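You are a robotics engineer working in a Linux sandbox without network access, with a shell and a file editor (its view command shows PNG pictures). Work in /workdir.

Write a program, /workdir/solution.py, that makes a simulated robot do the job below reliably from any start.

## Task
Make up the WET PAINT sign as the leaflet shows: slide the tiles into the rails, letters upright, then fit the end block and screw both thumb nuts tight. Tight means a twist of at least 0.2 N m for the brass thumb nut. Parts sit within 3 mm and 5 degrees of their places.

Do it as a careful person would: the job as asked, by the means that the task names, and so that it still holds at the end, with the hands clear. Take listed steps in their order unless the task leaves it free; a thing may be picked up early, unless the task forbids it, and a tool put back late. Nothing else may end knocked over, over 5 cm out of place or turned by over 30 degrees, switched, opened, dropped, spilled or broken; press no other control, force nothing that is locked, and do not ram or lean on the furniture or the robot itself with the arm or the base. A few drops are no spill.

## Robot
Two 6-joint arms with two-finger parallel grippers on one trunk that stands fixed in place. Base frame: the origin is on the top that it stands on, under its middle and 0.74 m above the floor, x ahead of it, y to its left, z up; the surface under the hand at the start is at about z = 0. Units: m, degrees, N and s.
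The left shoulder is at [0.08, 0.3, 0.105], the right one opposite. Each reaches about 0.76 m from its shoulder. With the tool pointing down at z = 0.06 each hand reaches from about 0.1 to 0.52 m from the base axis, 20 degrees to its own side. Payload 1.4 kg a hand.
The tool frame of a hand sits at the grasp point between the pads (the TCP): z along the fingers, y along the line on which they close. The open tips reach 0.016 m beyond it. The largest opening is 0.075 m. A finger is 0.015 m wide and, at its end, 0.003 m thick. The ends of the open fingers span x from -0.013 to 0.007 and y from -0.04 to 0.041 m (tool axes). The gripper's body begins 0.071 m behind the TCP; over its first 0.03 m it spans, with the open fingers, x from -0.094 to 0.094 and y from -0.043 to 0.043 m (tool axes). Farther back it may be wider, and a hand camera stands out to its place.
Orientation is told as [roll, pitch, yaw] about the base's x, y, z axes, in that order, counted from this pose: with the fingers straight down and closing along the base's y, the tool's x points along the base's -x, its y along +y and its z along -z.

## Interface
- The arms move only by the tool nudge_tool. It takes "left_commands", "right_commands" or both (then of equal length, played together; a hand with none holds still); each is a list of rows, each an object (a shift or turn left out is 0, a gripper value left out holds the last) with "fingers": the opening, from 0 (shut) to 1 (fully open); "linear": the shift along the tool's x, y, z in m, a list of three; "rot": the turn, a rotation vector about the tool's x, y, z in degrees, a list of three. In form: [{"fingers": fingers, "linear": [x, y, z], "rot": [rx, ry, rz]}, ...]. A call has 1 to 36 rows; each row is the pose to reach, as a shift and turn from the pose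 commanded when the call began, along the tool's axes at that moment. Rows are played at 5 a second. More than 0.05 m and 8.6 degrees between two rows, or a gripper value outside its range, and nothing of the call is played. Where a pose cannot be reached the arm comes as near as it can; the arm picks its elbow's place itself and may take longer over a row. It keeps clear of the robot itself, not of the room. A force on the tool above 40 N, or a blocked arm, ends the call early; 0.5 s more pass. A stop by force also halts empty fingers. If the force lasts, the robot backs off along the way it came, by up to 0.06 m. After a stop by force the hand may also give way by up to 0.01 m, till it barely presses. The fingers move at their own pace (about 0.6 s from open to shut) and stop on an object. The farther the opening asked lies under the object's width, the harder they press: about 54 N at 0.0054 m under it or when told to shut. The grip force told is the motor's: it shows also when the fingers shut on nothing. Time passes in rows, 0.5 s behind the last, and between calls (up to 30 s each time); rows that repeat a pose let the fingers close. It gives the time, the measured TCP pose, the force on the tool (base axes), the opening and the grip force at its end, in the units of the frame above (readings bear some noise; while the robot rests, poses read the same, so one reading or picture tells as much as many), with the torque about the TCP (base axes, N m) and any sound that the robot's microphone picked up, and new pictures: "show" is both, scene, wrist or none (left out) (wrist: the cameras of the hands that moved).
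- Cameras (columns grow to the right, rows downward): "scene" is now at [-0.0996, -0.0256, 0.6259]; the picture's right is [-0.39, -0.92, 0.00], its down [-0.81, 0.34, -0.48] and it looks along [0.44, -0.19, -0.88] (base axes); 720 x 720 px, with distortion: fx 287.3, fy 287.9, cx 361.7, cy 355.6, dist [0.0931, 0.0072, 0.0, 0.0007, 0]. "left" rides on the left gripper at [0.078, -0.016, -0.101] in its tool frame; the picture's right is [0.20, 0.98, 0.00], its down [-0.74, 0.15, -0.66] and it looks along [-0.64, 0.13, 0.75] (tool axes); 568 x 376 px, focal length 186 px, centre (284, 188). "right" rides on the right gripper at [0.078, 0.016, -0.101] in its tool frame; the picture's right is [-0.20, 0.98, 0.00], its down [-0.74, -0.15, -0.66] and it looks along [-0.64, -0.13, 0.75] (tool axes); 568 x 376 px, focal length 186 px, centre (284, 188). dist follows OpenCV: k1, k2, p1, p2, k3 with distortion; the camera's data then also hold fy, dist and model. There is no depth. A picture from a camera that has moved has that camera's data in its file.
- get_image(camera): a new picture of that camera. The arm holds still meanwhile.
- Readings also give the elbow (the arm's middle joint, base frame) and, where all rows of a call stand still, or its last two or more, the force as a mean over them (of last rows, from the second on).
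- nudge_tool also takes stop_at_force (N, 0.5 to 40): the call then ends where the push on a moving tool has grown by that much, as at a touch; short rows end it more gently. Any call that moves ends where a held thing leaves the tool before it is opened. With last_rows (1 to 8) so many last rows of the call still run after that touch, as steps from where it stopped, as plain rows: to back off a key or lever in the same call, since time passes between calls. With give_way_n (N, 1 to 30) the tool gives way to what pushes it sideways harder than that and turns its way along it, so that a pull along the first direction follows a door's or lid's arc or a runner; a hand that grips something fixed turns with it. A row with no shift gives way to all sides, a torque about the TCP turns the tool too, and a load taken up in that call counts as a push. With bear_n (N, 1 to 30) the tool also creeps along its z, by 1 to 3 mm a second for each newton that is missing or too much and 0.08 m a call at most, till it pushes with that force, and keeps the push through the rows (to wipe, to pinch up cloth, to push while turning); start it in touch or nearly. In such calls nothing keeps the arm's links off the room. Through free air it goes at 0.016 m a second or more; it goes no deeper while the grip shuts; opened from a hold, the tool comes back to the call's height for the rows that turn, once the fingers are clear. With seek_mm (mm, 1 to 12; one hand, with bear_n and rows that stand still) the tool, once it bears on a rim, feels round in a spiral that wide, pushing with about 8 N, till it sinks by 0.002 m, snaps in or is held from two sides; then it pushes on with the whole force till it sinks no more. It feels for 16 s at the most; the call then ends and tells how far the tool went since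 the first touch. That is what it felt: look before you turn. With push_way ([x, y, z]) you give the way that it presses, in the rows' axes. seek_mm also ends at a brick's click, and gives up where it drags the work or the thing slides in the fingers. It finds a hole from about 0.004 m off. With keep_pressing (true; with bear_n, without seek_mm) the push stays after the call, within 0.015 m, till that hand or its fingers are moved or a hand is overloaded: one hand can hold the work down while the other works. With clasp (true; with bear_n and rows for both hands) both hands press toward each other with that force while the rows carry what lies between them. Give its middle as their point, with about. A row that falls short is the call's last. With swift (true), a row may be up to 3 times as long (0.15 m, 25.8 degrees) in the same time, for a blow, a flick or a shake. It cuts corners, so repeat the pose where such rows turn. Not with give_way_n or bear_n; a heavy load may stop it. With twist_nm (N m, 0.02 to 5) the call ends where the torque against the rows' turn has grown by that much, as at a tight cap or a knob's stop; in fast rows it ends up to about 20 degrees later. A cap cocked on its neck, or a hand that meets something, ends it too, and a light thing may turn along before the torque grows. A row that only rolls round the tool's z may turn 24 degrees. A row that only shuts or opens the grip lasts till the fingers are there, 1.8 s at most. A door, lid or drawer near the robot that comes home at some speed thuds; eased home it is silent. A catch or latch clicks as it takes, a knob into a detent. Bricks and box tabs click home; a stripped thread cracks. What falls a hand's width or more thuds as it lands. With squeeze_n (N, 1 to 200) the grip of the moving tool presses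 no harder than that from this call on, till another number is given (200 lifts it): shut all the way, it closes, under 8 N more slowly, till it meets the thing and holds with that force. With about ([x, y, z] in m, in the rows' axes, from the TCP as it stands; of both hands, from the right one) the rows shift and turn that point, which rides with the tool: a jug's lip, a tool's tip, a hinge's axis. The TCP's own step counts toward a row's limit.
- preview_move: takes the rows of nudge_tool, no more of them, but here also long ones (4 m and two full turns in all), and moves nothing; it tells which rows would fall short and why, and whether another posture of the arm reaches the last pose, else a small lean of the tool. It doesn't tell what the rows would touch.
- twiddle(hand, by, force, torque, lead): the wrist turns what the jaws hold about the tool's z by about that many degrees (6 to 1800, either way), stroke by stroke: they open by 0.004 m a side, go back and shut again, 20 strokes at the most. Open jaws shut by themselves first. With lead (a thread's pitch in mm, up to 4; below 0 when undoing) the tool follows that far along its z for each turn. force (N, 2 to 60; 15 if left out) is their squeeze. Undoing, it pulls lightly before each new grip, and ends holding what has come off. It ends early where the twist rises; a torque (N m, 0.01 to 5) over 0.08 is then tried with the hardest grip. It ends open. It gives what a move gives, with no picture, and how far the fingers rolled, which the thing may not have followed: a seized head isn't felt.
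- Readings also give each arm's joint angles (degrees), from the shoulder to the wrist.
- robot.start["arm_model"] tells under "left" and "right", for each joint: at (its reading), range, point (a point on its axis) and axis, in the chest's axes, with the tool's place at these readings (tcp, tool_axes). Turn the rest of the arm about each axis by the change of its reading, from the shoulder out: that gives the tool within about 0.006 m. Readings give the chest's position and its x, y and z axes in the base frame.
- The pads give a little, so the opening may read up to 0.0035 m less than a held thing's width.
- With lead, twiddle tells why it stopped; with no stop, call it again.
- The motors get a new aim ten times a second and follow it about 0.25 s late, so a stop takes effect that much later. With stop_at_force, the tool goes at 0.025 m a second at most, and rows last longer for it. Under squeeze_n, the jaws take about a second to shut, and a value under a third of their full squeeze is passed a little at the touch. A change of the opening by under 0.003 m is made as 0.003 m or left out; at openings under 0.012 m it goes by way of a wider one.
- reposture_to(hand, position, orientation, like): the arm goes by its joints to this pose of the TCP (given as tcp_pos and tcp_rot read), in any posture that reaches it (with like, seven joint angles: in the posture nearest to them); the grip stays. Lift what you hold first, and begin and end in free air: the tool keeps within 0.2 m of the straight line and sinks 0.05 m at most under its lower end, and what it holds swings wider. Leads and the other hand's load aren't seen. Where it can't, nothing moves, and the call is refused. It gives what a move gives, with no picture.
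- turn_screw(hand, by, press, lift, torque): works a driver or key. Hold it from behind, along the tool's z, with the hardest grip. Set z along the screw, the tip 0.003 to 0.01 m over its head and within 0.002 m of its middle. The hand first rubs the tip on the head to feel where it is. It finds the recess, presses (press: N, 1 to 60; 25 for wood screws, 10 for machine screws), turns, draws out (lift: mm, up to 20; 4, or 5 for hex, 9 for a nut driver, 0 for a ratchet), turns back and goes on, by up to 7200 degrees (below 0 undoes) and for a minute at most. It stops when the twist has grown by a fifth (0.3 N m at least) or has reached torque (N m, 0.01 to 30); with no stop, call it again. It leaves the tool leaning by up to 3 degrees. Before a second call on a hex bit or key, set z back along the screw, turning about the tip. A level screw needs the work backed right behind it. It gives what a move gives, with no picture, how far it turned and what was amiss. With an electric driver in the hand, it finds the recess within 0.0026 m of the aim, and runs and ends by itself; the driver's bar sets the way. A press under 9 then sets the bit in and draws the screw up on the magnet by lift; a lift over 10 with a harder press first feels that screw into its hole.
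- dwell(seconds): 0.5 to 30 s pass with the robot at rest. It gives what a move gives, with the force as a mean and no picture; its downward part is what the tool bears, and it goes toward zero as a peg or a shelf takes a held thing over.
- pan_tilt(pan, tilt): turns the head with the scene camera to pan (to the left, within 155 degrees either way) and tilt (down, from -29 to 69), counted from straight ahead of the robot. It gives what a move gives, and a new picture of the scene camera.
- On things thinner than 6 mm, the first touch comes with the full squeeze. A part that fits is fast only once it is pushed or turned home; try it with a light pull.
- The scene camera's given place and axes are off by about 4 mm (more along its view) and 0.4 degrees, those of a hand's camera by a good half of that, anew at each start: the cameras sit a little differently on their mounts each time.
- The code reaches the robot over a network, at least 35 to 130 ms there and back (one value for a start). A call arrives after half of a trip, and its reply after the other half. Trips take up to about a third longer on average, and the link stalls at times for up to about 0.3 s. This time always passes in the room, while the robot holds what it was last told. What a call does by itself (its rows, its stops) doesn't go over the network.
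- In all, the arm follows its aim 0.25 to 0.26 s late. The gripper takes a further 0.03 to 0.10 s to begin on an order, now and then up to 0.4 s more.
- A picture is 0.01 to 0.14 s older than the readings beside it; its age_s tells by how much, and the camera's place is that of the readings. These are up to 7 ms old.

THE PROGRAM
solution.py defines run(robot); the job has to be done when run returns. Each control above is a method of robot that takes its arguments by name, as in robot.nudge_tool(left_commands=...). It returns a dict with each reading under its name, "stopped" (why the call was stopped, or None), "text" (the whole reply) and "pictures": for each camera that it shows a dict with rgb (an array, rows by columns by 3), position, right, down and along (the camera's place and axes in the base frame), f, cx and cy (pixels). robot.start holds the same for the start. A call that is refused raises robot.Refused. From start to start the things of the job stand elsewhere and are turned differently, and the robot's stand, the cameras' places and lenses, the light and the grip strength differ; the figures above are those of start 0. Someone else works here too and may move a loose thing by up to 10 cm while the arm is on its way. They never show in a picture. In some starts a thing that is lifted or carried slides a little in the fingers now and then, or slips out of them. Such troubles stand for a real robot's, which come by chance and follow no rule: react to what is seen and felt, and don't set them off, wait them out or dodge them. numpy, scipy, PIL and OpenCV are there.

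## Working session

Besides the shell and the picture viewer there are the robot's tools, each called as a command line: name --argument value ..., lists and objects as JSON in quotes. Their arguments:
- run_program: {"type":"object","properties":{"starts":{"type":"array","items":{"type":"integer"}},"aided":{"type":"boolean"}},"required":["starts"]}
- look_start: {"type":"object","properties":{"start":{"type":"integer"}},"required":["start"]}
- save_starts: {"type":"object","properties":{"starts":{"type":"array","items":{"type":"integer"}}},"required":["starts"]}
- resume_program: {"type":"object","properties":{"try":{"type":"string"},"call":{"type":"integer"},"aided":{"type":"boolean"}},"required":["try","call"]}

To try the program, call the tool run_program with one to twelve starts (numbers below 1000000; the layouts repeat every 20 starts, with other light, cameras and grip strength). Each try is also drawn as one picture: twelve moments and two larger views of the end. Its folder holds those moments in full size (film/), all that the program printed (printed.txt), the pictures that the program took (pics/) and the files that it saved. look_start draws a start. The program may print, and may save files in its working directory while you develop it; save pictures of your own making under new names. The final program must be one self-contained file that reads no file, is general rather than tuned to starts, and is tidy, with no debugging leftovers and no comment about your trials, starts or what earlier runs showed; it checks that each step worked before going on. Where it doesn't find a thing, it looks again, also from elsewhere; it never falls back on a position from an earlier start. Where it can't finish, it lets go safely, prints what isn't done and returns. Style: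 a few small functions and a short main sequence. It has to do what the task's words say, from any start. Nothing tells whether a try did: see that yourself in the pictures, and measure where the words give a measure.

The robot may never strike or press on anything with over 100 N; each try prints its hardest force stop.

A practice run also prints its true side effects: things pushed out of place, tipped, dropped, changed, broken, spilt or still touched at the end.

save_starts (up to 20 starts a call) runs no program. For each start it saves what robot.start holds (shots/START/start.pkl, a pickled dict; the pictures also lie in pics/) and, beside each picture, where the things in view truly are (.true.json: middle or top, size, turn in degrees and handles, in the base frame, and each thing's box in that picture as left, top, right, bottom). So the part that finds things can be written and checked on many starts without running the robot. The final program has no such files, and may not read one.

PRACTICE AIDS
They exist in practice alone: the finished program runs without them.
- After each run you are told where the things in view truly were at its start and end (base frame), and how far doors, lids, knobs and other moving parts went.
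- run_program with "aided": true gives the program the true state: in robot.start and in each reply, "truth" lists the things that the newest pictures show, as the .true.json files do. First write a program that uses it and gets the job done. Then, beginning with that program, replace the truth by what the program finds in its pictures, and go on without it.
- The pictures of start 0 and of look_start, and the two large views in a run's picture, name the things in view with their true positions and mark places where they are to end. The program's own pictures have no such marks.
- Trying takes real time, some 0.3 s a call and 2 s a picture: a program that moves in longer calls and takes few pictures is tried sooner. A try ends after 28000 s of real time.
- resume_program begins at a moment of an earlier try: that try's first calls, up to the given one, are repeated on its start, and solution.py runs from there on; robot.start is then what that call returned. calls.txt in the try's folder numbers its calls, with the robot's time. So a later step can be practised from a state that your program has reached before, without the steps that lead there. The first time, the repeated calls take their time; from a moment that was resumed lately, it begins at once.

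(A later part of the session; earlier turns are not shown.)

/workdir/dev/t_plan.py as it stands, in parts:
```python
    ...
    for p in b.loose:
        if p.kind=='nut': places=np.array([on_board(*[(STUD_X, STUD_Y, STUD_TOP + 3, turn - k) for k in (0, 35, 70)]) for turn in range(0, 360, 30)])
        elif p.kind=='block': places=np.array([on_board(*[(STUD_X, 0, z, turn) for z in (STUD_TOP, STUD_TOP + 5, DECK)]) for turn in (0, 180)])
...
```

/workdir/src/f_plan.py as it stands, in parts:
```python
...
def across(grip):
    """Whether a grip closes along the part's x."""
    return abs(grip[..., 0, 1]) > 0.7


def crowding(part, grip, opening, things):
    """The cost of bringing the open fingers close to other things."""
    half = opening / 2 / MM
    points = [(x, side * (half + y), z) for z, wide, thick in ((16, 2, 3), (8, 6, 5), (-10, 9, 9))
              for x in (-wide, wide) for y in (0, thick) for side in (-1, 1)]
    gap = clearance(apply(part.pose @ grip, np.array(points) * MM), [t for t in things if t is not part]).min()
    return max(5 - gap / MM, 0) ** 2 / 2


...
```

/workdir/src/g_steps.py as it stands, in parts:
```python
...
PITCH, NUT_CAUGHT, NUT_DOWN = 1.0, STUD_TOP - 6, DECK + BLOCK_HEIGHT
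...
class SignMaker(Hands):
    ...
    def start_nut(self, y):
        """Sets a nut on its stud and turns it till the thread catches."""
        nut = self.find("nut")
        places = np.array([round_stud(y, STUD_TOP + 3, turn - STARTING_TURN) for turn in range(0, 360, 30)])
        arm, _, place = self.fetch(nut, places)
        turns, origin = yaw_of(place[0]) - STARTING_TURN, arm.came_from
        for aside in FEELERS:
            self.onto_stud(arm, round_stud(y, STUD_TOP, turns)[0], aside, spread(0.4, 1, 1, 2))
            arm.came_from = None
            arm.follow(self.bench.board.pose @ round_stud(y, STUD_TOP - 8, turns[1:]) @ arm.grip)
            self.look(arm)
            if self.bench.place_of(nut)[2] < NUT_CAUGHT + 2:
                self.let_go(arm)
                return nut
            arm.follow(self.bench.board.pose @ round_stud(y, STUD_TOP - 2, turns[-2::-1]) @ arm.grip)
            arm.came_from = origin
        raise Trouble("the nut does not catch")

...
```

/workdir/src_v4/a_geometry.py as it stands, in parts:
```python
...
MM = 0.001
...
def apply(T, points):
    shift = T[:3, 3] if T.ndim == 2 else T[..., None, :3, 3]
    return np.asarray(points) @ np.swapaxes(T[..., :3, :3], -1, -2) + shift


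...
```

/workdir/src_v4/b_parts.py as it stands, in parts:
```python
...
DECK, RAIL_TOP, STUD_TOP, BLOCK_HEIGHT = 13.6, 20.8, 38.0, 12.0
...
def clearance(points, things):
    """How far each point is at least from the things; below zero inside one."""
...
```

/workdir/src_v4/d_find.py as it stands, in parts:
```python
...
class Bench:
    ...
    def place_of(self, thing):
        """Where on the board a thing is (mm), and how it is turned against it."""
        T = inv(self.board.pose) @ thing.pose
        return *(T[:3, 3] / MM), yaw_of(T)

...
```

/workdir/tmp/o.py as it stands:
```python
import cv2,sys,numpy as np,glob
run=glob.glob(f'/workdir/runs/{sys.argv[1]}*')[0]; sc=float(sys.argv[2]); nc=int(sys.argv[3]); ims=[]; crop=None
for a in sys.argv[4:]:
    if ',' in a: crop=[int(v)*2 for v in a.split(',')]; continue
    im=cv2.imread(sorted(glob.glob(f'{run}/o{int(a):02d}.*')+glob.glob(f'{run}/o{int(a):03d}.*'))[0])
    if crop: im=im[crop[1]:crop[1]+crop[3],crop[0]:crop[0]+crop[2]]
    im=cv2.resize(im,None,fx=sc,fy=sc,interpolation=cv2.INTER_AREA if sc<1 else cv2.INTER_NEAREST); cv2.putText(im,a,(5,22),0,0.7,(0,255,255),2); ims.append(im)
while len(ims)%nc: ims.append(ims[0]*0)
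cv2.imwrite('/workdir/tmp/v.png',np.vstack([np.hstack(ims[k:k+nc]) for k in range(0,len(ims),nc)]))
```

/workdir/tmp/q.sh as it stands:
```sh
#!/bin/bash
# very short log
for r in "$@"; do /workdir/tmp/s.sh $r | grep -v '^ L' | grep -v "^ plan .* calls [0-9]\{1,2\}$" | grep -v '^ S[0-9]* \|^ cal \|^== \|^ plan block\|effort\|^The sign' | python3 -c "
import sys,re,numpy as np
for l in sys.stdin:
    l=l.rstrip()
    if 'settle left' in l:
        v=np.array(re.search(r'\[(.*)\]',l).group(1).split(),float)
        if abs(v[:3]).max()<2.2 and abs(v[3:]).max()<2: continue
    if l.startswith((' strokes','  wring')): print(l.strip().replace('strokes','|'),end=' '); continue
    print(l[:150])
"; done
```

```bash
cd /workdir; cat src/c_vision.py src/d_find.py
```

```text
# ---------------------------------------------------------------- measuring in a picture

def features(rgb):
    """Brightness and two colour ratios, so that steps between materials hardly depend on the light."""
    g = np.log(np.asarray(rgb, np.float32) + 25)
    return np.stack([0.5 * g.mean(-1), g[..., 0] - g[..., 1], g[..., 1] - g[..., 2]], -1)


def sample(image, px):
    px = px.astype(np.float32)
    return cv2.remap(image, px[..., 0], px[..., 1], cv2.INTER_LINEAR, borderMode=cv2.BORDER_REPLICATE)


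class View:
    """One picture with its camera; solids are the parts of the hand in front of it, in the camera's frame."""

    def __init__(self, picture):
        self.rgb = picture["rgb"].astype(np.float32)
        self.feat = features(cv2.GaussianBlur(self.rgb, (0, 0), 0.6))
        self.pose = frame(picture["position"])
        self.pose[:3, :3] = rotation([picture["right"], picture["down"], picture["along"]])
        self.focal = np.array([picture["f"], picture.get("fy", picture["f"])])
        self.centre = np.array([picture["cx"], picture["cy"]]) - 0.5
        self.dist = picture.get("dist", np.zeros(5))
        self.solids = []

    def project(self, points):
        q = apply(inv(self.pose), points)
        xy = q[..., :2] / np.maximum(q[..., 2:], 1e-3)
        x, y, r2 = xy[..., 0], xy[..., 1], np.minimum((xy ** 2).sum(-1), 9)
        k1, k2, p1, p2, k3 = self.dist
        skew = np.stack([2 * p1 * x * y + p2 * (r2 + 2 * x * x), p1 * (r2 + 2 * y * y) + 2 * p2 * x * y], -1)
        return (xy * (1 + r2 * (k1 + r2 * (k2 + r2 * k3)))[..., None] + skew) * self.focal + self.centre

    def inside(self, px, margin=3):
        return ((px > margin) & (px < np.array(self.rgb.shape[1::-1]) - 1 - margin)).all(-1)

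    def contour(self, thing, scenery):
        """The thing's edge points that show here: their indices, normals and the colour step across them."""
        points = apply(thing.pose, thing.shape.points)
        index = np.flatnonzero(self.inside(self.project(points)))
        points, tangents = points[index], thing.shape.tangents[index] @ thing.pose[:3, :3].T
        rays = points - self.pose[:3, 3]
        across = np.cross(rays, tangents)
        sine = norm(across, axis=1) / norm(rays, axis=1)
        across /= np.maximum(sine, 1e-6)[:, None] * self.focal[0]
        targets = np.vstack([points + k * across for k in (-1.2, -0.05, 0.05, 1.2)])
        bodies = [(t.pose, t.shape.solids) for t in scenery] + [(self.pose, self.solids)]
        stuff, depth = (a.reshape(4, -1) for a in cast(self.pose[:3, 3], targets, bodies))
        step = features(COLOURS[stuff[3]]) - features(COLOURS[stuff[0]])
        good = (stuff[0] == stuff[1]) & (stuff[2] == stuff[3]) & (stuff != HAND).all(0) & (sine > 0.25)
        good &= (abs(depth[1:3].min(0) - 1) * norm(rays, axis=1) < 2 * MM) & (norm(step, axis=1) > 0.1)
        along = self.project(points[good] + 1e-5 * tangents[good]) - self.project(points[good])
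        return index[good], np.c_[-along[:, 1], along[:, 0]] / norm(along, axis=1, keepdims=True), step[good]

    def edges(self, thing, scenery, reach):
        """For each contour point the best edge within reach pixels: index, pixel, normal, strength, contrast due."""
        index, normals, step = self.contour(thing, scenery)
        if len(index) == 0:
            return index, normals, normals, np.zeros(0), np.zeros(0)
        px, rows = self.project(apply(thing.pose, thing.shape.points[index])), np.arange(len(index))
        s = np.arange(-reach - 2, reach + 2.01, 0.5)
        grid, aside = px[:, None] + s[None, :, None] * normals[:, None], 0.8 * normals[:, None, ::-1] * [1, -1]
        feat, rgb = (sum(sample(image, grid + k * aside) for k in (-1, 0, 1)) / 3 for image in (self.feat, self.rgb))
        s, change, size = s[2:-2], feat[:, 4:] - feat[:, :-4], norm(step, axis=1, keepdims=True)
        match = np.einsum("nsc,nc->ns", change, step / size)
        score = match * np.maximum(match, 0) / (norm(change, axis=2) + 1e-6) / size
        best = (np.minimum(score, 0.6 + 0.3 * score) * np.exp(-0.4 * (s / reach) ** 2))[:, 2:-2].argmax(1) + 2
        change = rgb[:, 3:-1] - rgb[:, 1:-3]
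        slope = np.einsum("nsc,nc->ns", change, change[rows, best])
        peak = np.clip(best + slope[rows[:, None], best[:, None] + np.arange(-2, 3)].argmax(1) - 2, 1, len(s) - 2)
        a, b, c = (slope[rows, peak + k] for k in (-1, 0, 1))
        offset = s[peak] + 0.5 * np.clip(0.5 * (a - c) / np.minimum(a - 2 * b + c, -1e-6), -1, 1)
        return index, px + offset[:, None] * normals, normals, score[rows, best], size[:, 0]

    def support(self, things, scenery):
        """The share of the things' outlines that lies on edges, along the worse direction; 0 if little shows."""
        marks = [np.zeros((3, 0))]
        for thing in things:
            index, target, normals, strength, contrast = self.edges(thing, scenery, 2)
            miss = ((target - self.project(apply(thing.pose, thing.shape.points[index]))) * normals).sum(1)
            marks.append([(abs(miss) < 1.2) & (strength > 0.15), abs(thing.shape.tangents[index, 0]), contrast])
        met, along_x, contrast = np.hstack(marks)
        groups = [group for group in (along_x < 0.8, along_x > 0.6) if group.sum() >= 25] + [along_x >= 0]
        weights = np.minimum(contrast, 0.7) ** 2
        return min(np.average(met[k], weights=weights[k]) for k in groups) if len(met) >= 15 else 0


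def misses(view, thing, found, scale):
    """Weighted distances from a thing's outline to the edges found, and their slopes by camera and thing twist."""
    index, target, normals, strength, _ = found
    points = apply(thing.pose, thing.shape.points[index])
    px = view.project(points)
    miss = ((target - px) * normals).sum(1)
    slope = np.stack([((view.project(points + 1e-6 * e) - px) * normals).sum(1) for e in np.eye(3)], 1) / 1e-6
    by_camera, by_thing = (np.c_[slope, np.cross(points - T[:3, 3], slope)] for T in (view.pose, thing.pose))
    weight = np.clip(strength / 0.3, 0, 1) / (1 + (miss / scale) ** 2) / max(scale, 0.7)
    return weight * miss, weight[:, None] * np.c_[-by_camera, by_thing]


def fit(view, things, scenery, prior, reaches, expected=None, ignored=()):
    """Moves the camera and the things till the outlines lie on the edges; returns the covariance of their twists.

    prior is that covariance beforehand, the camera's first, about the expected poses (else the present ones).
    """
    movers, known = [view] + things, inv(prior)
    expected = expected or [mover.pose for mover in movers]
    for reach in reaches:
        found = {thing: view.edges(thing, scenery, reach) for thing in things if thing not in ignored}
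        for scale in (reach / 2, reach / 4, max(reach / 6, 0.4)):
            H, g = known.copy(), known @ np.concatenate([twist_between(m.pose, T) for m, T in zip(movers, expected)])
            for thing in found:
                miss, J = misses(view, thing, found[thing], scale)
                rows = np.r_[:6, 6 * movers.index(thing) + np.arange(6)]
                H[np.ix_(rows, rows)] += J.T @ J
                g[rows] += J.T @ miss
            for mover, twist in zip(movers, np.linalg.solve(H, g).reshape(-1, 6)):
                mover.pose = nudged(mover.pose, twist)
    return inv(H)


def line_up(view, things, cov):
    """Tries many camera poses within the covariance, and takes the one that lays the outlines nearest to edges."""
    marks = [np.zeros((0, 9))]
    for thing in things:
        index, normals, step = view.contour(thing, things)
        wanted = normals[:, :, None] * (step / (step ** 2).sum(1, keepdims=True))[:, None]
        marks.append(np.c_[apply(thing.pose, thing.shape.points[index]), wanted.reshape(-1, 6)])
    marks = np.vstack(marks)
    marks = marks[::len(marks) // 300 + 1]
    best, random = np.zeros((1, 6)), np.random.default_rng(0)
    for blur, share, count in ((4, 1.5, 5000), (2.5, 0.4, 60), (1.8, 0.15, 40)):
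        soft = cv2.GaussianBlur(view.feat, (0, 0), blur) * blur / 2.8
        slopes = np.dstack([cv2.Sobel(soft, -1, 1, 0), cv2.Sobel(soft, -1, 0, 1)])
        twists = np.vstack(best[:, None] + share * random.multivariate_normal(np.zeros(6), cov, (len(best), count)))
        turns = Rotation.from_rotvec(twists[:, 3:]).as_matrix() @ view.pose[:3, :3]
        q = (marks[:, :3] - view.pose[:3, 3] - twists[:, None, :3]) @ turns
        px = q[..., :2] / q[..., 2:] * view.focal + view.centre
        at = np.clip(px.round().astype(int), 0, np.array(view.rgb.shape[1::-1]) - 1)
        match = np.clip(np.einsum("rnc,nc->rn", slopes[at[..., 1], at[..., 0]], marks[:, 3:]), -0.2, 0.6)
        best = twists[np.argsort(-(match * view.inside(px)).sum(1))[:40]]
    view.pose = nudged(view.pose, best[0])


# ---------------------------------------------------------------- finding things

def plan_of(shape, cell, margin):
    """How a shape looks from above, as features."""
    half = np.round((shape.size[:2] / 2 + margin) / cell).astype(int)
    fine = np.zeros((*(4 * (2 * half[::-1] + 1)), 3), np.float32)
    fine[:] = (COLOURS[TABLE] + COLOURS[TRAY]) / 2
    for outline, _, _, top, _ in sorted(shape.prisms, key=lambda prism: prism[2]):
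        corners = (np.array(outline) * MM / cell + half) * 4 + 1.5
        cv2.fillPoly(fine, [corners.round().astype(np.int32)], COLOURS[top].tolist())
    coarse = cv2.resize(fine, None, fx=0.25, fy=0.25, interpolation=cv2.INTER_AREA)
    return features(cv2.GaussianBlur(coarse, (0, 0), 0.6))


def best_match(view, kind, centre, radius, shape=None):
    """Score and pose where a thing of this kind fits best about a centre; brass glints, so its light counts less."""
    shape, weights = shape or SHAPES[kind], np.float32([0.4 if kind == "nut" else 1, 1, 1])
    cell, height = max(2 * MM, shape.size.max() / 70), {"block": 6, "nut": 9, "board": 17}.get(kind, 12) * MM
    plan = plan_of(shape, cell, 0 if kind in GLYPHS else 7 * MM)
    steps, half = int(radius / cell), np.array(plan.shape[1::-1]) // 2
    grid = np.dstack(np.meshgrid(*[np.arange(-steps - h, steps + h + 1) * cell for h in half], [height]))
    grain = np.random.default_rng(0).normal(0, 0.02, grid.shape).astype(np.float32)
    found = []
    for yaw in np.arange(0, SYMMETRY.get(kind, 360), 5) - 180:
        chart = sample(view.feat, view.project(apply(frame(centre, yaw), grid))) + grain
        _, score, _, at = cv2.minMaxLoc(cv2.matchTemplate(chart * weights, plan * weights, cv2.TM_CCOEFF_NORMED))
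        found.append((score, frame(centre, yaw) @ frame((*(np.array(at) - steps) * cell, 0))))
    return max(found, key=lambda match: match[0])


def like(old, pose, kind):
    """The pose, or its look-alike for a symmetric part that is turned most like the old one."""
    turn = yaw_of(old) - yaw_of(pose)
    return pose @ frame(yaw=turn - wrap(turn, SYMMETRY.get(kind, 360)))


def patches(view, material, smallest, longest, hidden=()):
    """Patches of a material's colour within the arms' range, off the hidden things: middle, size (mm), turn."""
    grid = np.dstack(np.meshgrid(np.arange(-50, 600, 2), np.arange(-800, 750, 2), [13])) * MM
    px = view.project(grid)
    chart, shown = sample(view.feat, px), view.inside(px)
    grey = shown & (norm(chart[..., 1:], axis=-1) < 0.2)
    light, redder, yellower = np.moveaxis(chart - (np.median(chart[grey], axis=0) if grey.any() else 0), -1, 0)
    mask = shown & {RED: redder - yellower > 0.3,
                    FACE: (light > 0.1) & (abs(redder) < 0.1) & (abs(yellower) < 0.12),
                    BRASS: (yellower > 0.45) & (redder < 0.3),
                    BROWN: (redder > 0.13) & (abs(yellower - 0.2) < 0.22) & (light < -0.08),
                    TRAY: (yellower > 0.14) & (redder < 0.28) & (light > -0.15)}[material]
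    for thing in hidden:
        mask &= (abs(apply(inv(thing.pose), grid)) > thing.shape.size / 2 + 10 * MM)[..., :2].any(-1)
    count, labels, stats, _ = cv2.connectedComponentsWithStats(mask.astype(np.uint8))
    boxes = [cv2.minAreaRect((grid[labels == k][:, :2] / MM).astype(np.float32))
             for k in range(1, count) if stats[k, cv2.CC_STAT_AREA] * 4 > smallest]
    return [(np.r_[middle, 0] * MM, size, turn) for middle, size, turn in boxes if max(size) < longest]


def trays_in(view, board, earlier):
    """The trays, each where it suits the picture better: at its patch of colour, or where it was before."""
    trays = earlier + [Thing("tray", frame(middle, turn + 90 * (size[0] > size[1])))
                       for middle, size, turn in patches(view, TRAY, 15000, 320, [board]) if min(size) > 190]
    for tray in trays:
        tray.doubt = level(5, 3)
        fit(view, [tray], [tray], independent(EXACT, tray.doubt), (4, 3))
    trays.sort(key=lambda tray: -view.support([tray], [tray]))
    return [tray for k, tray in enumerate(trays) if all(apart(tray, better) > 0.2 for better in trays[:k])]


def tiles_in(view):
    """The tiles that show, each red patch given the letter that suits it best among those of the sign."""
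    letters = ROWS[0][0] + ROWS[1][0]
    tried = [{letter: best_match(view, letter, middle, 8 * MM) for letter in GLYPHS}
             for middle, _, _ in patches(view, RED, 140, 64)]
    scores = np.array([[spot[letter][0] for letter in letters] for spot in tried]).reshape(-1, len(letters))
    return [Thing(letters[k], tried[i][letters[k]][1]) for i, k in zip(*linear_sum_assignment(scores, maximize=True))
            if scores[i, k] > max(0.6, scores[i].max() - 0.06)]


def parts_in(view, board):
    """The tiles, block and nuts that show, as if they lay on the table; a tile face down is a "back"."""
    parts, screwed_block = tiles_in(view), Thing("block", board.pose @ frame((-STUD_X * MM, 0, 0)))
    for kind, count, least, found in (("nut", 2, 0.66, patches(view, BRASS, 120, 70, [screwed_block])),
                                      ("back", 1, 0.52, patches(view, FACE, 1300, 80, parts)),
                                      ("block", 1, 0.55, patches(view, BROWN, 4000, 230, [board]))):
        tried = sorted((best_match(view, kind, middle, 22 * MM) for middle, _, _ in found), key=lambda m: -m[0])
        parts += [Thing(kind, pose) for score, pose in tried[:count] if score > least]
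    return parts


class Bench:
    """What is known to be on the table.

    Parts go from loose to fitted (on the board, still movable) to fixed (one body with the board).
    """

    def __init__(self):
        self.board, self.trays, self.loose, self.fitted, self.fixed = Thing("board"), [], [], [], []

    @property
    def things(self):
        return [self.board] + self.fitted + self.trays + self.loose

    def seat(self, x, y, z):
        """The pose of a part at this place on the board (mm)."""
        return self.board.pose @ frame(np.array([x, y, z]) * MM)

    def place_of(self, thing):
        """Where on the board a thing is (mm), and how it is turned against it."""
        T = inv(self.board.pose) @ thing.pose
        return *(T[:3, 3] / MM), yaw_of(T)

    def fix(self, parts):
        self.board.shape = joined(self.board, parts)
        self.fixed += [(part.kind, inv(self.board.pose) @ part.pose) for part in parts]
        self.loose = [part for part in self.loose if part not in parts]
        self.fitted = [part for part in self.fitted if part not in parts]

    def survey(self, view):
        """Finds everything anew in a picture of the whole table; parts that it does not show stay as they were."""
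        score, pose = best_match(view, "board", (0.3, 0, 0), 0.4, joined(self.board, self.fitted))
        if score < 0.5:
            raise Trouble("the board is not to be seen")
        shift = pose @ inv(self.board.pose)
        for thing in [self.board] + self.fitted:
            thing.pose, thing.doubt = shift @ thing.pose, level(5, 3)
        earlier = [part for part in self.loose if part.pose[2, 3] < 30 * MM and part.kind != "back"]
        self.loose, self.trays = [], trays_in(view, self.board, self.trays)
        self.add_seen(view)
        flat = [thing for thing in self.things if thing.doubt[2] < MM]
        fit(view, flat, self.things, independent(EXACT, *[thing.doubt for thing in flat]), (3, 2, 2))
        for old in earlier:
            old.doubt = np.maximum(old.doubt, level(5, 3))
            for part in self.loose:
                if part.kind == old.kind and apart(part, old) < 30 * MM:
                    part.pose = like(old.pose, part.pose, part.kind)
        self.add(earlier)

    def add_seen(self, view):
        parts = parts_in(view, self.board)
        for part in parts:
            self.lay(part, view.pose[:3, 3])
        self.add(parts)

    def add(self, parts):
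        """Adds those of the parts that are not known yet."""
        known = self.loose + self.fitted + [Thing(kind, self.board.pose @ place) for kind, place in self.fixed]
        kinds = [thing.kind for thing in known]
        for part in parts:
            gaps = {thing: apart(thing, part) for thing in known if thing.kind == part.kind}
            if min(gaps.values(), default=np.inf) < 1.3 * part.shape.size[0]:
                known.remove(min(gaps, key=gaps.get))
            elif kinds.count(part.kind) < STOCK.count(part.kind):
                self.loose.append(part)
                kinds.append(part.kind)

    def lay(self, part, eye):
        """Moves a part along the line of sight, from the table onto what lies under it."""
        sky = part.pose[:3, 3] + (0, 0, 1)
        bodies = [(thing.pose, thing.shape.solids) for thing in [self.board] + self.trays]
        heights = 1 - np.minimum(cast(sky, apply(part.pose, part.foot(0.8, 13)), bodies)[1], 1)
        part.pose = frame((eye - part.pose[:3, 3]) * np.median(heights) / eye[2]) @ part.pose
        if heights.max() > 6 * MM:
            part.doubt = spread(6, 5, 8, 4)
```

```bash
cd /workdir; sed -i 's/places=np.array(\[on_board(\*\[(STUD_X, STUD_Y, STUD_TOP + 3, turn - k) for k in (0, 35, 70)\]) for turn in range(0, 360, 30)\])/places=np.array([round_stud(STUD_Y, STUD_TOP + 3, turn - STARTING_TURN) for turn in range(0, 360, 30)])/' dev/t_plan.py; grep -n "STARTING" dev/t_plan.py; python3 dev/t_plan.py 3 0 17 16; for s in 120 136 137 138 143 148 149; do tmp/q.sh 035_start$s | grep -v '^ *File\|^    [a-z~]\|^     *~\|Traceback\|ValueError'; done
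```

```text
16:        if p.kind=='nut': places=np.array([round_stud(STUD_Y, STUD_TOP + 3, turn - STARTING_TURN) for turn in range(0, 360, 30)])
3 *:l90/0/60 W:r90/0/52 E:l90/0/60 T:l90/0/60 *:r90/8/60 P:l90/0/60 A:r90/0/60 I:l90/0/60 N:l90/0/60 T:r90/8/52 bl:r90/0/56 nu:r-150/0/42 nu:r120/0/42 r 198.0 4s
0 *:l90/0/60>219,-60 W:r90/8/52 E:l90/0/60>219,-60 T:r90/0/60 *:r90/0/60 P:r-90/8/60 A:r90/16/60 I:l90/0/60>219,-60 N:r90/8/60 T:r90/0/52 bl:r90/16/56 nu:r0/0/42 nu:r30/0/42 r 198.0 3s
17 *:l90/0/60 W:r90/0/52>279,-200 E:l90/0/60 T:l90/0/60 *:r90/0/60>279,-200 P:l90/0/60 A:r90/0/60>279,-200 I:l90/0/60 N:l90/0/60 T:r90/0/52>279,-200 bl:r90/0/56 nu:r180/0/42 nu:r180/0/42 r 198.0 7s
16 *:l90/8/60 W:r90/0/52>259,-60 E:l90/8/60 *:r90/0/60>259,-60 P:l-90/8/60 A:r90/0/60>259,-60 I:l90/0/60>319,-60 N:l90/8/60 T:r90/0/52>259,-60 bl:r90/0/56>319,-60 nu:r0/0/42>219,-60 nu:l60/0/42 l 198.0 8s
#### runs/035_start120
   settle left [ 0.3  0.3  2.5 -0.1  0.   0.2] 4
   settle left [-0.2 -0.5 -7.1 -0.1  0.1 -0. ] 5
   settle left [ 0.3  0.3 -6.3 -0.   0.  -0.1] 5
   settle left [-0.5  0.4 -6.4 -0.1  0.2  0.2] 5
a thumb nut: the nut does not catch
END t=942 calls 584 real 899
#### runs/035_start136
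   settle left [-0.6 -0.4  2.9 -0.3 -0.   0.2] 4
END t=968 calls 599 real 857
#### runs/035_start137
END t=842 calls 500 real 781
#### runs/035_start138
   settle left [ 2.4  1.   0.4  0.3 -0.7  0. ] 2
| right lean 0 [315. 117.] wring 0.25/0.06 wring 0.25/0.06 wring 0.38/0.06 wring 0.43/0.06    !! call 665 ['stopped in row 5 (right hand): the held thing left the tool; the commanded pose is now the measured one']
a thumb nut: a part slipped out of the right hand
END t=1214 calls 674 real 1073
#### runs/035_start143
tile 1 of *WET*: the * is not where it was
   settle left [-0.   0.4  2.3 -0.1 -0.2 -0. ] 4
END t=1077 calls 601 real 996
#### runs/035_start148
| left lean 8 [195.  -3.]    settle left [-0.2 -0.1 -2.4  0.1 -0.2  0.1] 4
wring 0.43/0.07 wring 0.42/0.07 | right lean 8 [   0. -198.] wring 0.33/0.09 wring 0.44/0.09 END t=1547 calls 822 real 1268
#### runs/035_start149
the end block: the block is not where it was
   settle left [-0.5  1.9 -5.4  0.2  0.2  0. ] 5
END t=1023 calls 611 real 903
```

```bash
cd /workdir; grep -n -A40 "a thumb nut t=" runs/035_start120/out.txt | cut -c1-200 | head -60; grep -n -B14 -A6 "slipped" runs/035_start138/out.txt | cut -c1-220; grep -n -B8 -A3 "does not get to its place" runs/035_start124/out.txt | cut -c1-200
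```

```text
111:== a thumb nut t=750 call [454]
112- plan nut [ 244. -555.    4.] right turn 180 lean 0 op 42 5 calls 4
113- L77 c460 r [-0.3  0.2  0.3  0.  -0.1  0.1] >nut:0.70
114- L78 c462 r [ 0.4  0.1 -0.2 -0.   0.1 -0.1] board:0.26 >nut:0.66
115- L79 c470 r [ 0.5 -0.1 -0.1  0.2 -0.1 -0.1] >board:0.95 held [ 0.1  1.1 -0.2  0.2 -0.  -0. ] 0.55 @[138.7  75.2  49.9 150.1] @[138.7  75.2  49.9 150.1]
116- L80 c472 r [-0.1  0.4  0.1 -0.   0.1  0.1] >board:0.95 held [ 0.7 -0.1  0.   0.1 -0.  -0. ] 0.67 @[137.6  75.5  43.3 150.2] @[137.6  75.5  43.3 150.2]
117- L81 c483 r [ 0.2  0.1 -0.3  0.1 -0.1  0. ] >board:0.96 held [-0.6  0.7 -0.7  0.1  0.1  0. ] 0.75 @[138.3  74.7  40.  150.1] @[138.3  74.7  40.  150.1]
118- L82 c492 r [-0.4  0.8  0.6 -0.2  0.   0. ]  held [ 1.  -1.7 -0.1 -0.3 -0.3 -0. ] 0.61 @[138.   76.5  34.5  80.4] @[138.   76.5  34.5  80.4]
119- L83 c495 r [-0.  -0.8 -0.3  0.1  0.  -0. ] >board:0.98 held [-0.7  1.3  0.   0.3  0.3  0. ] 0.64 @[135.3  75.2  47.3 149.7] @[135.3  75.2  47.3 149.7]
120- L84 c497 r [-0.2  0.1 -0.3 -0.   0.1  0. ] >board:0.97 held [ 0.6  0.   0.1  0.2 -0.1 -0. ] 1.00 @[135.   75.   38.7 149.6] @[135.   75.   38.7 149.6]
121- L85 c509 r [ 0.2 -0.3 -0.  -0.  -0.  -0. ] >board:0.95 held [-0.3  0.  -0.2  0.   0.1  0. ] 0.84 @[135.8  74.8  38.9 149.8] @[135.8  74.8  38.9 149.8]
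122- L86 c516 r [-0.3  1.5  0.8 -0.  -0.   0.1]  held [ 0.3 -1.2 -0.3 -0.2 -0.1  0. ] 0.61 @[138.   76.7  34.7  80.7] @[138.   76.7  34.7  80.7]
123- L87 c519 r [-0.2 -0.5 -0.8  0.1 -0.1  0. ] >board:0.95 held [ 0.1  1.   0.3  0.3 -0.  -0. ] 0.59 @[137.6  74.8  42.8 150.1] @[137.6  74.8  42.8 150.1]
124- L88 c521 r [-0.4 -0.6  0.2 -0.2  0.1  0. ] >board:0.94 held [-0.2  0.2 -0.1  0.1 -0.2 -0. ] 0.93 @[138.1  74.   40.2 150.1] @[138.1  74.   40.2 150.1]
125- L89 c529 r [ 0.3  0.2  0.2  0.1 -0.  -0. ] >board:0.95 held [-0.  -0.   0.2 -0.1 -0.  -0. ] 0.77 @[139.4  73.4  40.4 150. ] @[139.4  73.4  40.4 150. ]
126-   settle left [-0.2 -0.5 -7.1 -0.1  0.1 -0. ] 5
127- L90 c536 r [ 0.6  0.3  0.4 -0.1 -0.  -0.1]  held [ 0.5 -1.1 -0.2 -0.2 -0.2 -0. ] 0.61 @[137.9  76.7  34.8  80.3] @[137.9  76.7  34.8  80.3]
128- L91 c539 r [ 0.4 -1.4 -0.6  0.1 -0.1 -0.1] >board:0.94 held [-0.6  0.9  0.3  0.2  0.3  0. ] 0.60 @[138.7  74.8  47.6 149.5] @[138.7  74.8  47.6 149.5]
129- L92 c541 r [-0.  -0.1 -0.1 -0.1  0.1  0. ] >board:0.94 held [ 0.4 -0.2  0.3  0.1  0.1  0. ] 0.77 @[138.2  75.3  39.9 149.8] @[138.2  75.3  39.9 149.8]
130- L93 c542 r [ 0.   0.2  0.1  0.  -0.   0. ] >board:0.94 held [ 0.1 -0.   0.1 -0.   0.1  0. ] 0.83 @[138.3  75.4  39.9 149.8] @[138.3  75.4  39.9 149.8]
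131-   settle left [ 0.3  0.3 -6.3 -0.   0.  -0.1] 5
132- L94 c550 r [-0.4  1.8  0.7 -0.   0.   0.2]  held [ 0.1 -0.8 -0.8 -0.2 -0.2 -0. ] 0.61 @[137.9  76.7  34.6  80.6] @[137.9  76.7  34.6  80.6]
133- L95 c553 r [-0.1 -1.2 -0.6  0.  -0.  -0. ] >board:0.94 held [-0.3  1.   0.3  0.3  0.2  0. ] 0.73 @[137.5  73.7  48.4 149.8] @[137.5  73.7  48.4 149.8]
134- L96 c555 r [-0.1  0.1 -0.3 -0.1  0.1  0. ] >board:0.95 held [0.2 0.7 0.4 0.1 0.1 0. ] 1.00 @[135.4  74.2  38.9 149.9] @[135.4  74.2  38.9 149.9]
135- L97 c559 r [-0.1  0.2 -0.   0.1  0.   0.1] >board:0.97 held [-0.3 -0.4 -0.2  0.   0.   0. ] 0.93 @[136.8  72.8  39.9 150.2] @[136.8  72.8  39.9 150.2]
136-   settle left [-0.5  0.4 -6.4 -0.1  0.2  0.2] 5
137- L98 c566 r [ 0.7  0.6  0.6 -0.  -0.  -0.1]  held [ 0.3 -1.5 -0.8 -0.3 -0.2 -0. ] 0.61 @[137.9  76.6  34.5  80.2] @[137.9  76.6  34.5  80.2]
138-a thumb nut: the nut does not catch
139-   effort 1
140-   effort 2
141- L99 c571 r [-0. -0. -0. -0.  0. -0.] board:0.45 held [-0.6  1.   1.3  0.1  0.5  0. ] 0.59
142- S100 board[296, -215, 0]:0.98 tray:0.82 tray:0.48 nut[245, -552, 4]:0.62
143-Traceback (most recent call last):
144-  File "solution.py", line 1593, in run
145-    try: _run(_Robot(robot))
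146-         ~~~~^^^^^^^^^^^^^^^
147-  File "solution.py", line 1490, in run
148-    maker.persist("a thumb nut", maker.fit_nut, y)
149-    ~~~~~~~~~~~~~^^^^^^^^^^^^^^^^^^^^^^^^^^^^^^^^^
150-  File "solution.py", line 1554, in _p
151-    r=_ps(self,name,step,*a)
149-   stroke twist -0.1
150-  wring 0.25/0.06
151- L98 c626 r [ 0.2 -0.5  0.1 -0.1  0.  -0.1] >board:0.87 @[136.7  74.6  25.9   0.1]
152-   stroke twist 0.02
153-  wring 0.38/0.06
154- L99 c639 r [ 0.2 -0.  -0.1 -0.  -0.  -0. ] >board:0.87 @[136.6  74.7  25.8   0.2]
155-   stroke twist -0.04
156-  wring 0.43/0.06
157- L100 c650 r [-0.   0.2  0.1  0.1  0.1  0.1] >nut:0.85 @[136.8  74.6  25.6   0.1]
158-== a thumb nut t=1173 call [650]
159- plan nut [ 229. -461.    4.] right turn -150 lean 0 op 42 0 calls 4
160- L101 c656 r [ 0.  -0.4  0.4 -0.1 -0.  -0. ] >nut:0.70
161- L102 c658 r [-0.   0.5  0.1  0.  -0.   0.1] >nut:0.66
162-   !! call 665 ['stopped in row 5 (right hand): the held thing left the tool; the commanded pose is now the measured one']
163:a thumb nut: a part slipped out of the right hand
164- S103 board[307, -88, 0]:0.84 tray:0.72 tray:0.80 nut[223, -457, 4]:0.70
165-Traceback (most recent call last):
166-  File "solution.py", line 1593, in run
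167-    try: _run(_Robot(robot))
168-         ~~~~^^^^^^^^^^^^^^^
169-  File "solution.py", line 1490, in run
21- L15 c82 l [ 0.6  0.1 -0.8  0.  -0.1 -0. ] >*:1.00 @[83.1 36.5 13.6 -0.3]
22-== tile 2 of *WET* t=168 call [82]
23- plan W [ 434. -374.    4.] right turn 90 lean 0 op 75 relay [240. -40.] 60 calls 8
24-   effort 1
25- L16 c92 r [ 0.9  1.6 -0.   0.4  0.2  0.3] >W:0.91
26- L17 c94 r [-0.   0.3  0.1 -0.   0.  -0.1] >W:0.99
27-   settle left [ 0.2  0.4 -5.1 -0.   0.1 -0. ] 4
28-   settle left [ 0.2 -0.1 -5.2 -0.   0.   0.2] 4
29:tile 2 of *WET*: the right hand does not get to its place
30- S18 board[390, -102, 0]:0.97 *:1.00 tray:0.61 tray:0.63 *:0.97 A:0.80 W:0.76 T:0.81 T:0.90 N:0.98 P:0.99 E:0.90 I:0.96 nut[245, -270, 0]:0.70 nut[151, -342, 0]:0.71 block[383, -527, 4]:0.86
31- plan W [ 435. -374.    4.] right turn 90 lean 0 op 52 relay [240. -40.] 60 calls 6
32- L19 c123 r [ 0.5  1.2 -0.1 -0.   0.  -0. ] >W:0.97
```

```bash
cd /workdir; python3 tmp/o.py 035_start120 0.6 2 81 82 85 86; grep -h -B1 " strokes " runs/03[345]_*/out.txt | grep "held" | sed 's/.*held//' | awk '{print}' | cut -c1-90 | head -50
```

```text
 [-0.4  1.6 -0.3  0.2  0.   0. ] 0.60 @[137.6  74.9  33.9 -38.9] @[137.6  74.9  33.9 -38.9
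 [-0.7 -1.1 -0.2 -0.2  0.1 -0. ] 1.00 @[135.1 -72.6  33.7 -68.8] @[135.1 -72.6  33.7 -68.8
 [ 0.3  0.4  0.3  0.1 -0.1 -0. ] 0.59 @[136.2  73.8  32.  -69.4] @[136.2  73.8  32.  -69.4
 [ 0.6  0.8  0.2  0.3 -0.2  0.1] 0.78 @[137.9 -73.1  29.2 -68.9] @[137.9 -73.1  29.2 -68.9
 [-0.5  0.6 -0.5  0.1 -0.2  0. ] 0.61 @[135.6  74.3  32.8 -69.1] @[135.6  74.3  32.8 -69.1
 [-0.6  0.6 -0.4  0.3  0.   0. ] 0.67 @[135.3 -73.9  32.6 -69.6] @[135.3 -73.9  32.6 -69.6
 [ 1.  -0.4  0.2  0.1 -0.3 -0. ] 0.60 @[135.5  74.5  32.8 -70. ] @[135.5  74.5  32.8 -70. 
 [ 0.2  1.6 -0.   0.5 -0.1  0. ] 0.86 @[136.6 -75.5  32.9 -69.5] @[136.6 -75.5  32.9 -69.5
 [-1.9 -0.4 -1.  -0.1  0.   0. ] 1.00 @[136.7  76.3  33.4  80.7] @[136.7  76.3  33.4  80.7
 [ 0.3  1.5 -0.5  0.2 -0.5 -0. ] 0.60 @[135.8 -76.1  33.1 -69.4] @[135.8 -76.1  33.1 -69.4
 [-0.9  0.8 -0.3  0.1  0.2  0. ] 0.61 @[135.4  74.   32.8 -69. ] @[135.4  74.   32.8 -69. 
 [-0.7 -0.5 -0.7 -0.  -0.1 -0. ] 0.65 @[135.8 -75.8  33.3 -69.6] @[135.8 -75.8  33.3 -69.6
 [ 0.9  0.9  0.6  0.1 -0.2 -0. ] 0.67 @[135.5  74.   32.1  51.1] @[135.5  74.   32.1  51.1
 [0.4 1.2 1.1 0.2 0.1 0. ] 0.58 @[135.6 -74.1  32.3 -69. ] @[135.6 -74.1  32.3 -69. ]
 [-0.6 -1.6  0.1  0.   0.1 -0. ] 1.00 @[135.4  75.   32.2 -69.2] @[135.4  75.   32.2 -69.2
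 [ 0.2 -0.8 -0.1 -0.2 -0.3 -0. ] 0.91 @[135.1 -73.7  33.3 -69.4] @[135.1 -73.7  33.3 -69.4
 [ 0.6  0.5  0.   0.2 -0.2  0. ] 0.77 @[136.2  73.   32.3 -69.1] @[136.2  73.   32.3 -69.1
 [ 0.6 -0.2  0.2 -0.1 -0.1 -0. ] 0.59 @[135.6 -74.3  32.4 -69.5] @[135.6 -74.3  32.4 -69.5
 [ 1.1  1.2  0.   0.3 -0.2 -0. ] 1.00 @[135.7  73.7  32.3  80.6] @[135.7  73.7  32.3  80.6
 [-0.1  1.2 -0.8  0.3 -0.5  0. ] 1.00 @[135.6 -76.1  33.2 -68.8] @[135.6 -76.1  33.2 -68.8
 [ 0.7 -2.5 -0.3 -0.4 -0.4 -0. ] 0.58 @[136.1  75.9  33.  -69.3] @[136.1  75.9  33.  -69.3
 [ 1.7 -1.1  0.5 -0.3 -0.5  0. ] 0.64 @[136.4 -74.4  30.8 170.5] @[136.4 -74.4  30.8 170.5
 [-0.3 -1.1 -0.4 -0.2  0.4  0. ] 1.00 @[136.7  73.4  31.9 -68.9] @[136.7  73.4  31.9 -68.9
 [-0.   1.1  0.7 -0.   0.2  0. ] 0.69 @[135.9 -73.9  32.  -68.9] @[135.9 -73.9  32.  -68.9
 [-0.   2.2 -0.6  0.2 -0.7 -0. ] 0.82 @[135.9  76.8  33.8  51.2] @[135.9  76.8  33.8  51.2
 [-0.1 -0.6  0.1 -0.   0.  -0. ] 0.60 @[136.4  73.5  32.8 -70. ] @[136.4  73.5  32.8 -70. 
 [ 1.2 -0.8  0.5  0.  -0.2 -0. ] 0.61 @[135.9  74.2  31.7 -69.3] @[135.9  74.2  31.7 -69.3
 [ 0.5  0.5 -0.3  0.1 -0.1  0. ] 0.70 @[137.3 -75.2  33.3 -27.7] @[137.3 -75.2  33.3 -27.7
 [-0.1  1.1  0.6  0.1  0.2 -0. ] 0.60 @[136.6  73.3  32.4 -69.4] @[136.6  73.3  32.4 -69.4
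 [-1.2 -0.1 -0.3 -0.   0.3  0. ] 0.70 @[136.5  72.9  32.9 -69.2] @[136.5  72.9  32.9 -69.2
 [-0.1 -0.3 -0.4  0.1 -0.1  0. ] 0.57 @[137.4  72.9  33.2 -69.8] @[137.4  72.9  33.2 -69.8
 [ 0.3 -0.7 -0.1 -0.3 -0.3 -0. ] 0.87 @[137.3 -74.8  32.6 -69.7] @[137.3 -74.8  32.6 -69.7
```

View /workdir/tmp/v.png

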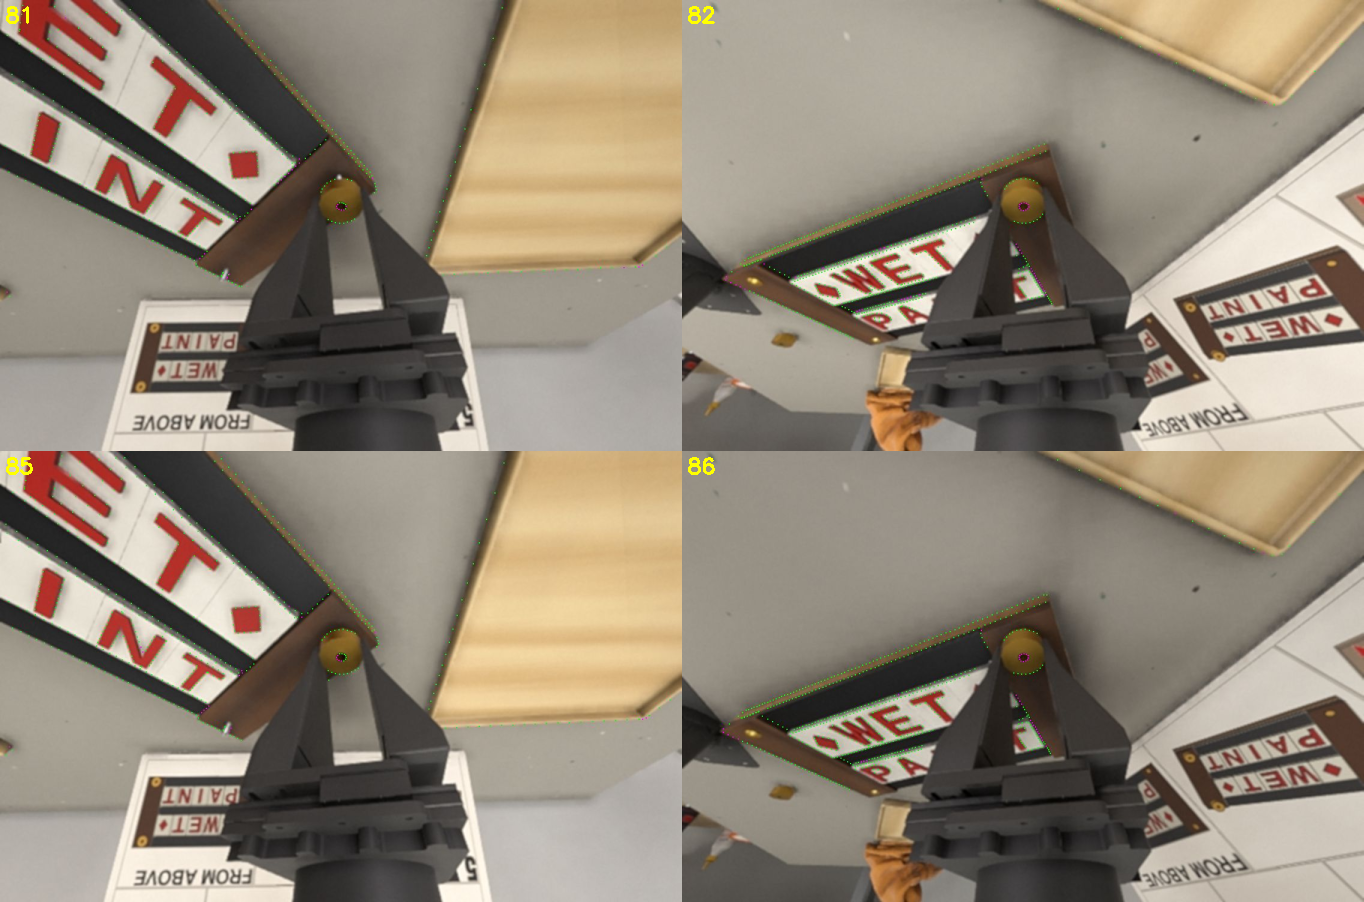

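```bash
cd /workdir; python3 tmp/o.py 035_start124 0.6 2 16 17 19 20; sed -n 1,22p runs/035_start124/out.txt | cut -c1-250 | grep -v "^ L"
```

```text
== finding the parts t=0 call [0]
 S1 board[389, -102, 0]:0.96 tray:0.72 tray:0.50 *:0.99 A:0.85 W:0.94 T:0.92 T:0.86 N:0.99 *:1.00 P:0.98 E:0.86 I:0.98 nut[150, -342, 0]:0.71 nut[244, -270, 0]:0.71 block[383, -527, 4]:0.87
 cal left [ 0.2  0.1  0.2  0.2 -0.8 -0.9] [-0.6  5.6  2.2  0.1 -0.3 -0.1] lens [ 1.2  0.4  0.2  0.1  0.  -0.2] 0.93
 cal right [ 0.1  0.2 -0.4 -4.4  0.6  3. ] [-23.8   0.9   1.8  -0.5  -0.2   0. ] lens [ 1.2 -1.4  1.9  0.1  0.1  0.3] 0.88
== tile 1 of *WET* t=89 call [26]
 plan * [415. 173.   4.] left turn 90 lean 0 op 60 relay [240.  20.] 120 calls 6
 plan * [242.  19.   0.] left turn -90 lean 0 op 60 0 calls 4
== tile 2 of *WET* t=168 call [82]
```

View /workdir/tmp/v.png

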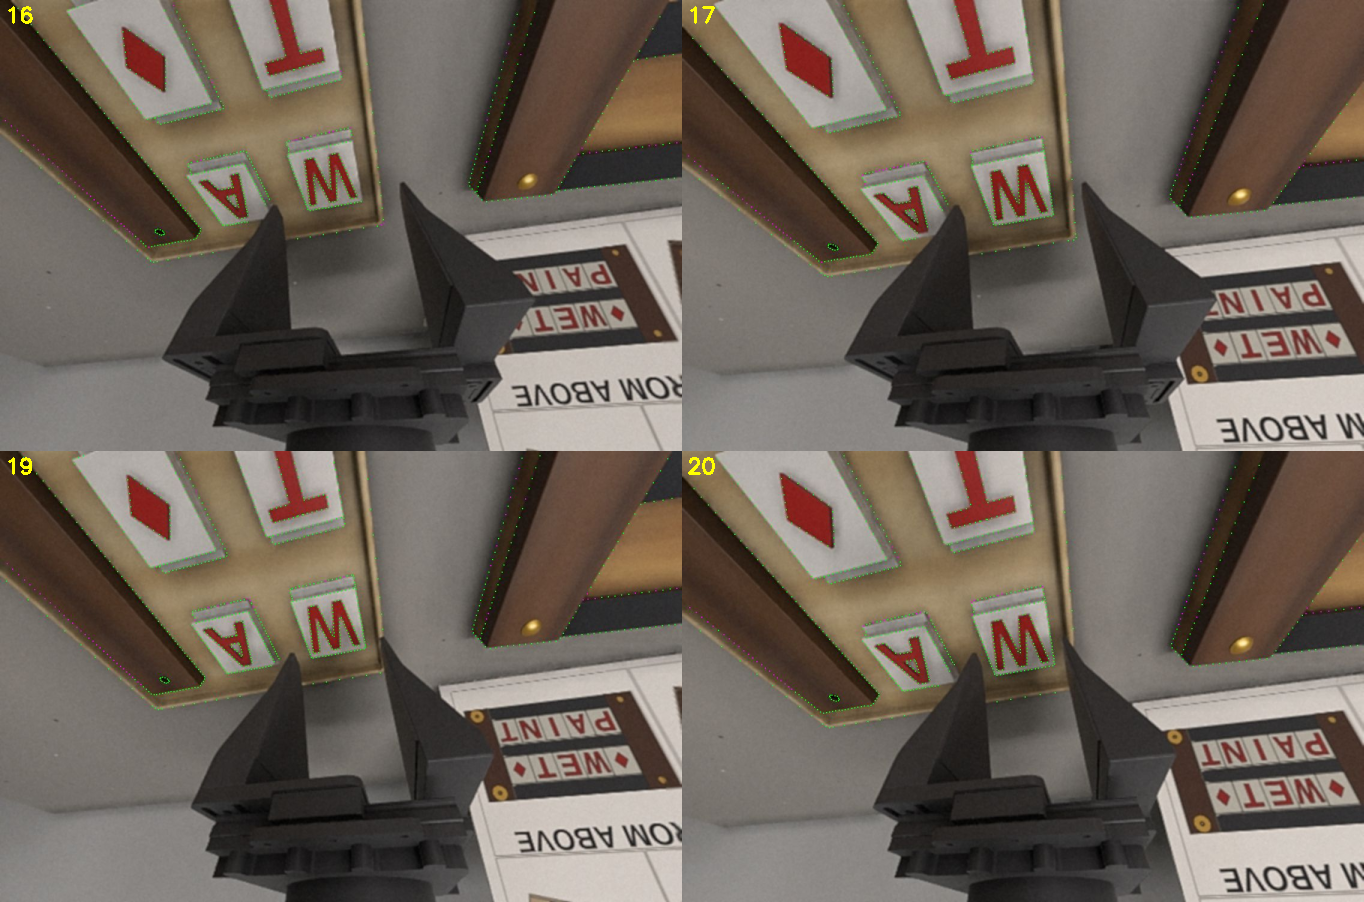

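```bash
cd /workdir; python3 - <<'E'
p='src/f_plan.py'; s=open(p).read()
old=s[s.index('def crowding('):s.index('    gap = clearance(apply(part.pose @ grip')]
new='''def crowding(part, grip, opening, things):
    """The cost of bringing the fingers close to other things, as they come down open and shut on the part."""
    shut, wide_open = part.shape.size[0 if across(grip) else 1] / 2 / MM + 3, opening / 2 / MM
    points = [(x, side * y, z) for z, wide, thick in ((16, 2, 3), (8, 6, 5), (-10, 9, 9))
              for x in (-wide, wide) for y in np.linspace(shut, wide_open + thick, 4) for side in (-1, 1)]
'''
s=s.replace(old,new); open(p,'w').write(s)
p='src/g_steps.py'; s=open(p).read()
s=s.replace("if self.bench.place_of(nut)[2] < NUT_CAUGHT + 2:","if self.bench.place_of(nut)[2] < STUD_TOP - 2.6:")
open(p,'w').write(s)
E
python3 dev/t_plan.py 3 0 4 16; ./mk.sh z_debug.py
```

```text
3 *:l90/0/60 W:r90/0/52 E:l90/0/60 T:l90/0/60 *:r90/8/60 P:l90/0/60 A:r90/0/60 I:l90/0/60 N:l90/0/60 T:r90/8/52 bl:r90/0/56 nu:r-150/0/42 nu:r120/0/42 r 198.0 4s
0 *:l90/0/60>219,-60 W:r90/8/52 E:l90/0/60>219,-60 T:r90/0/60 *:r90/0/60 P:r-90/8/60 A:r90/16/60 I:l90/0/60>219,-60 N:r90/8/60 T:r90/0/52 bl:r90/16/56 nu:r0/0/42 nu:r30/0/42 r 198.0 4s
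4 *:l90/0/60>239,19 W:r90/0/52>259,0 E:l90/0/60>239,19 T:l90/0/60>239,19 *:r90/0/60>259,0 P:l90/0/60>239,19 A:r90/0/60>259,0 I:l90/0/60>239,19 N:l90/0/60>239,19 T:r90/0/52>259,0 bl:r90/8/56 nu:r30/8/42 l 198.0 6s
16 *:l90/8/60 W:r90/0/52>259,-60 E:l90/8/60 *:r90/0/60>259,-60 P:l-90/8/60 A:r90/0/60>259,-60 I:l90/0/60>319,-60 N:l90/8/60 T:r90/0/52>259,-60 bl:r90/0/56>319,-60 nu:r0/0/42>219,-60 nu:l60/0/42 l 198.0 8s
1609 solution.py
```

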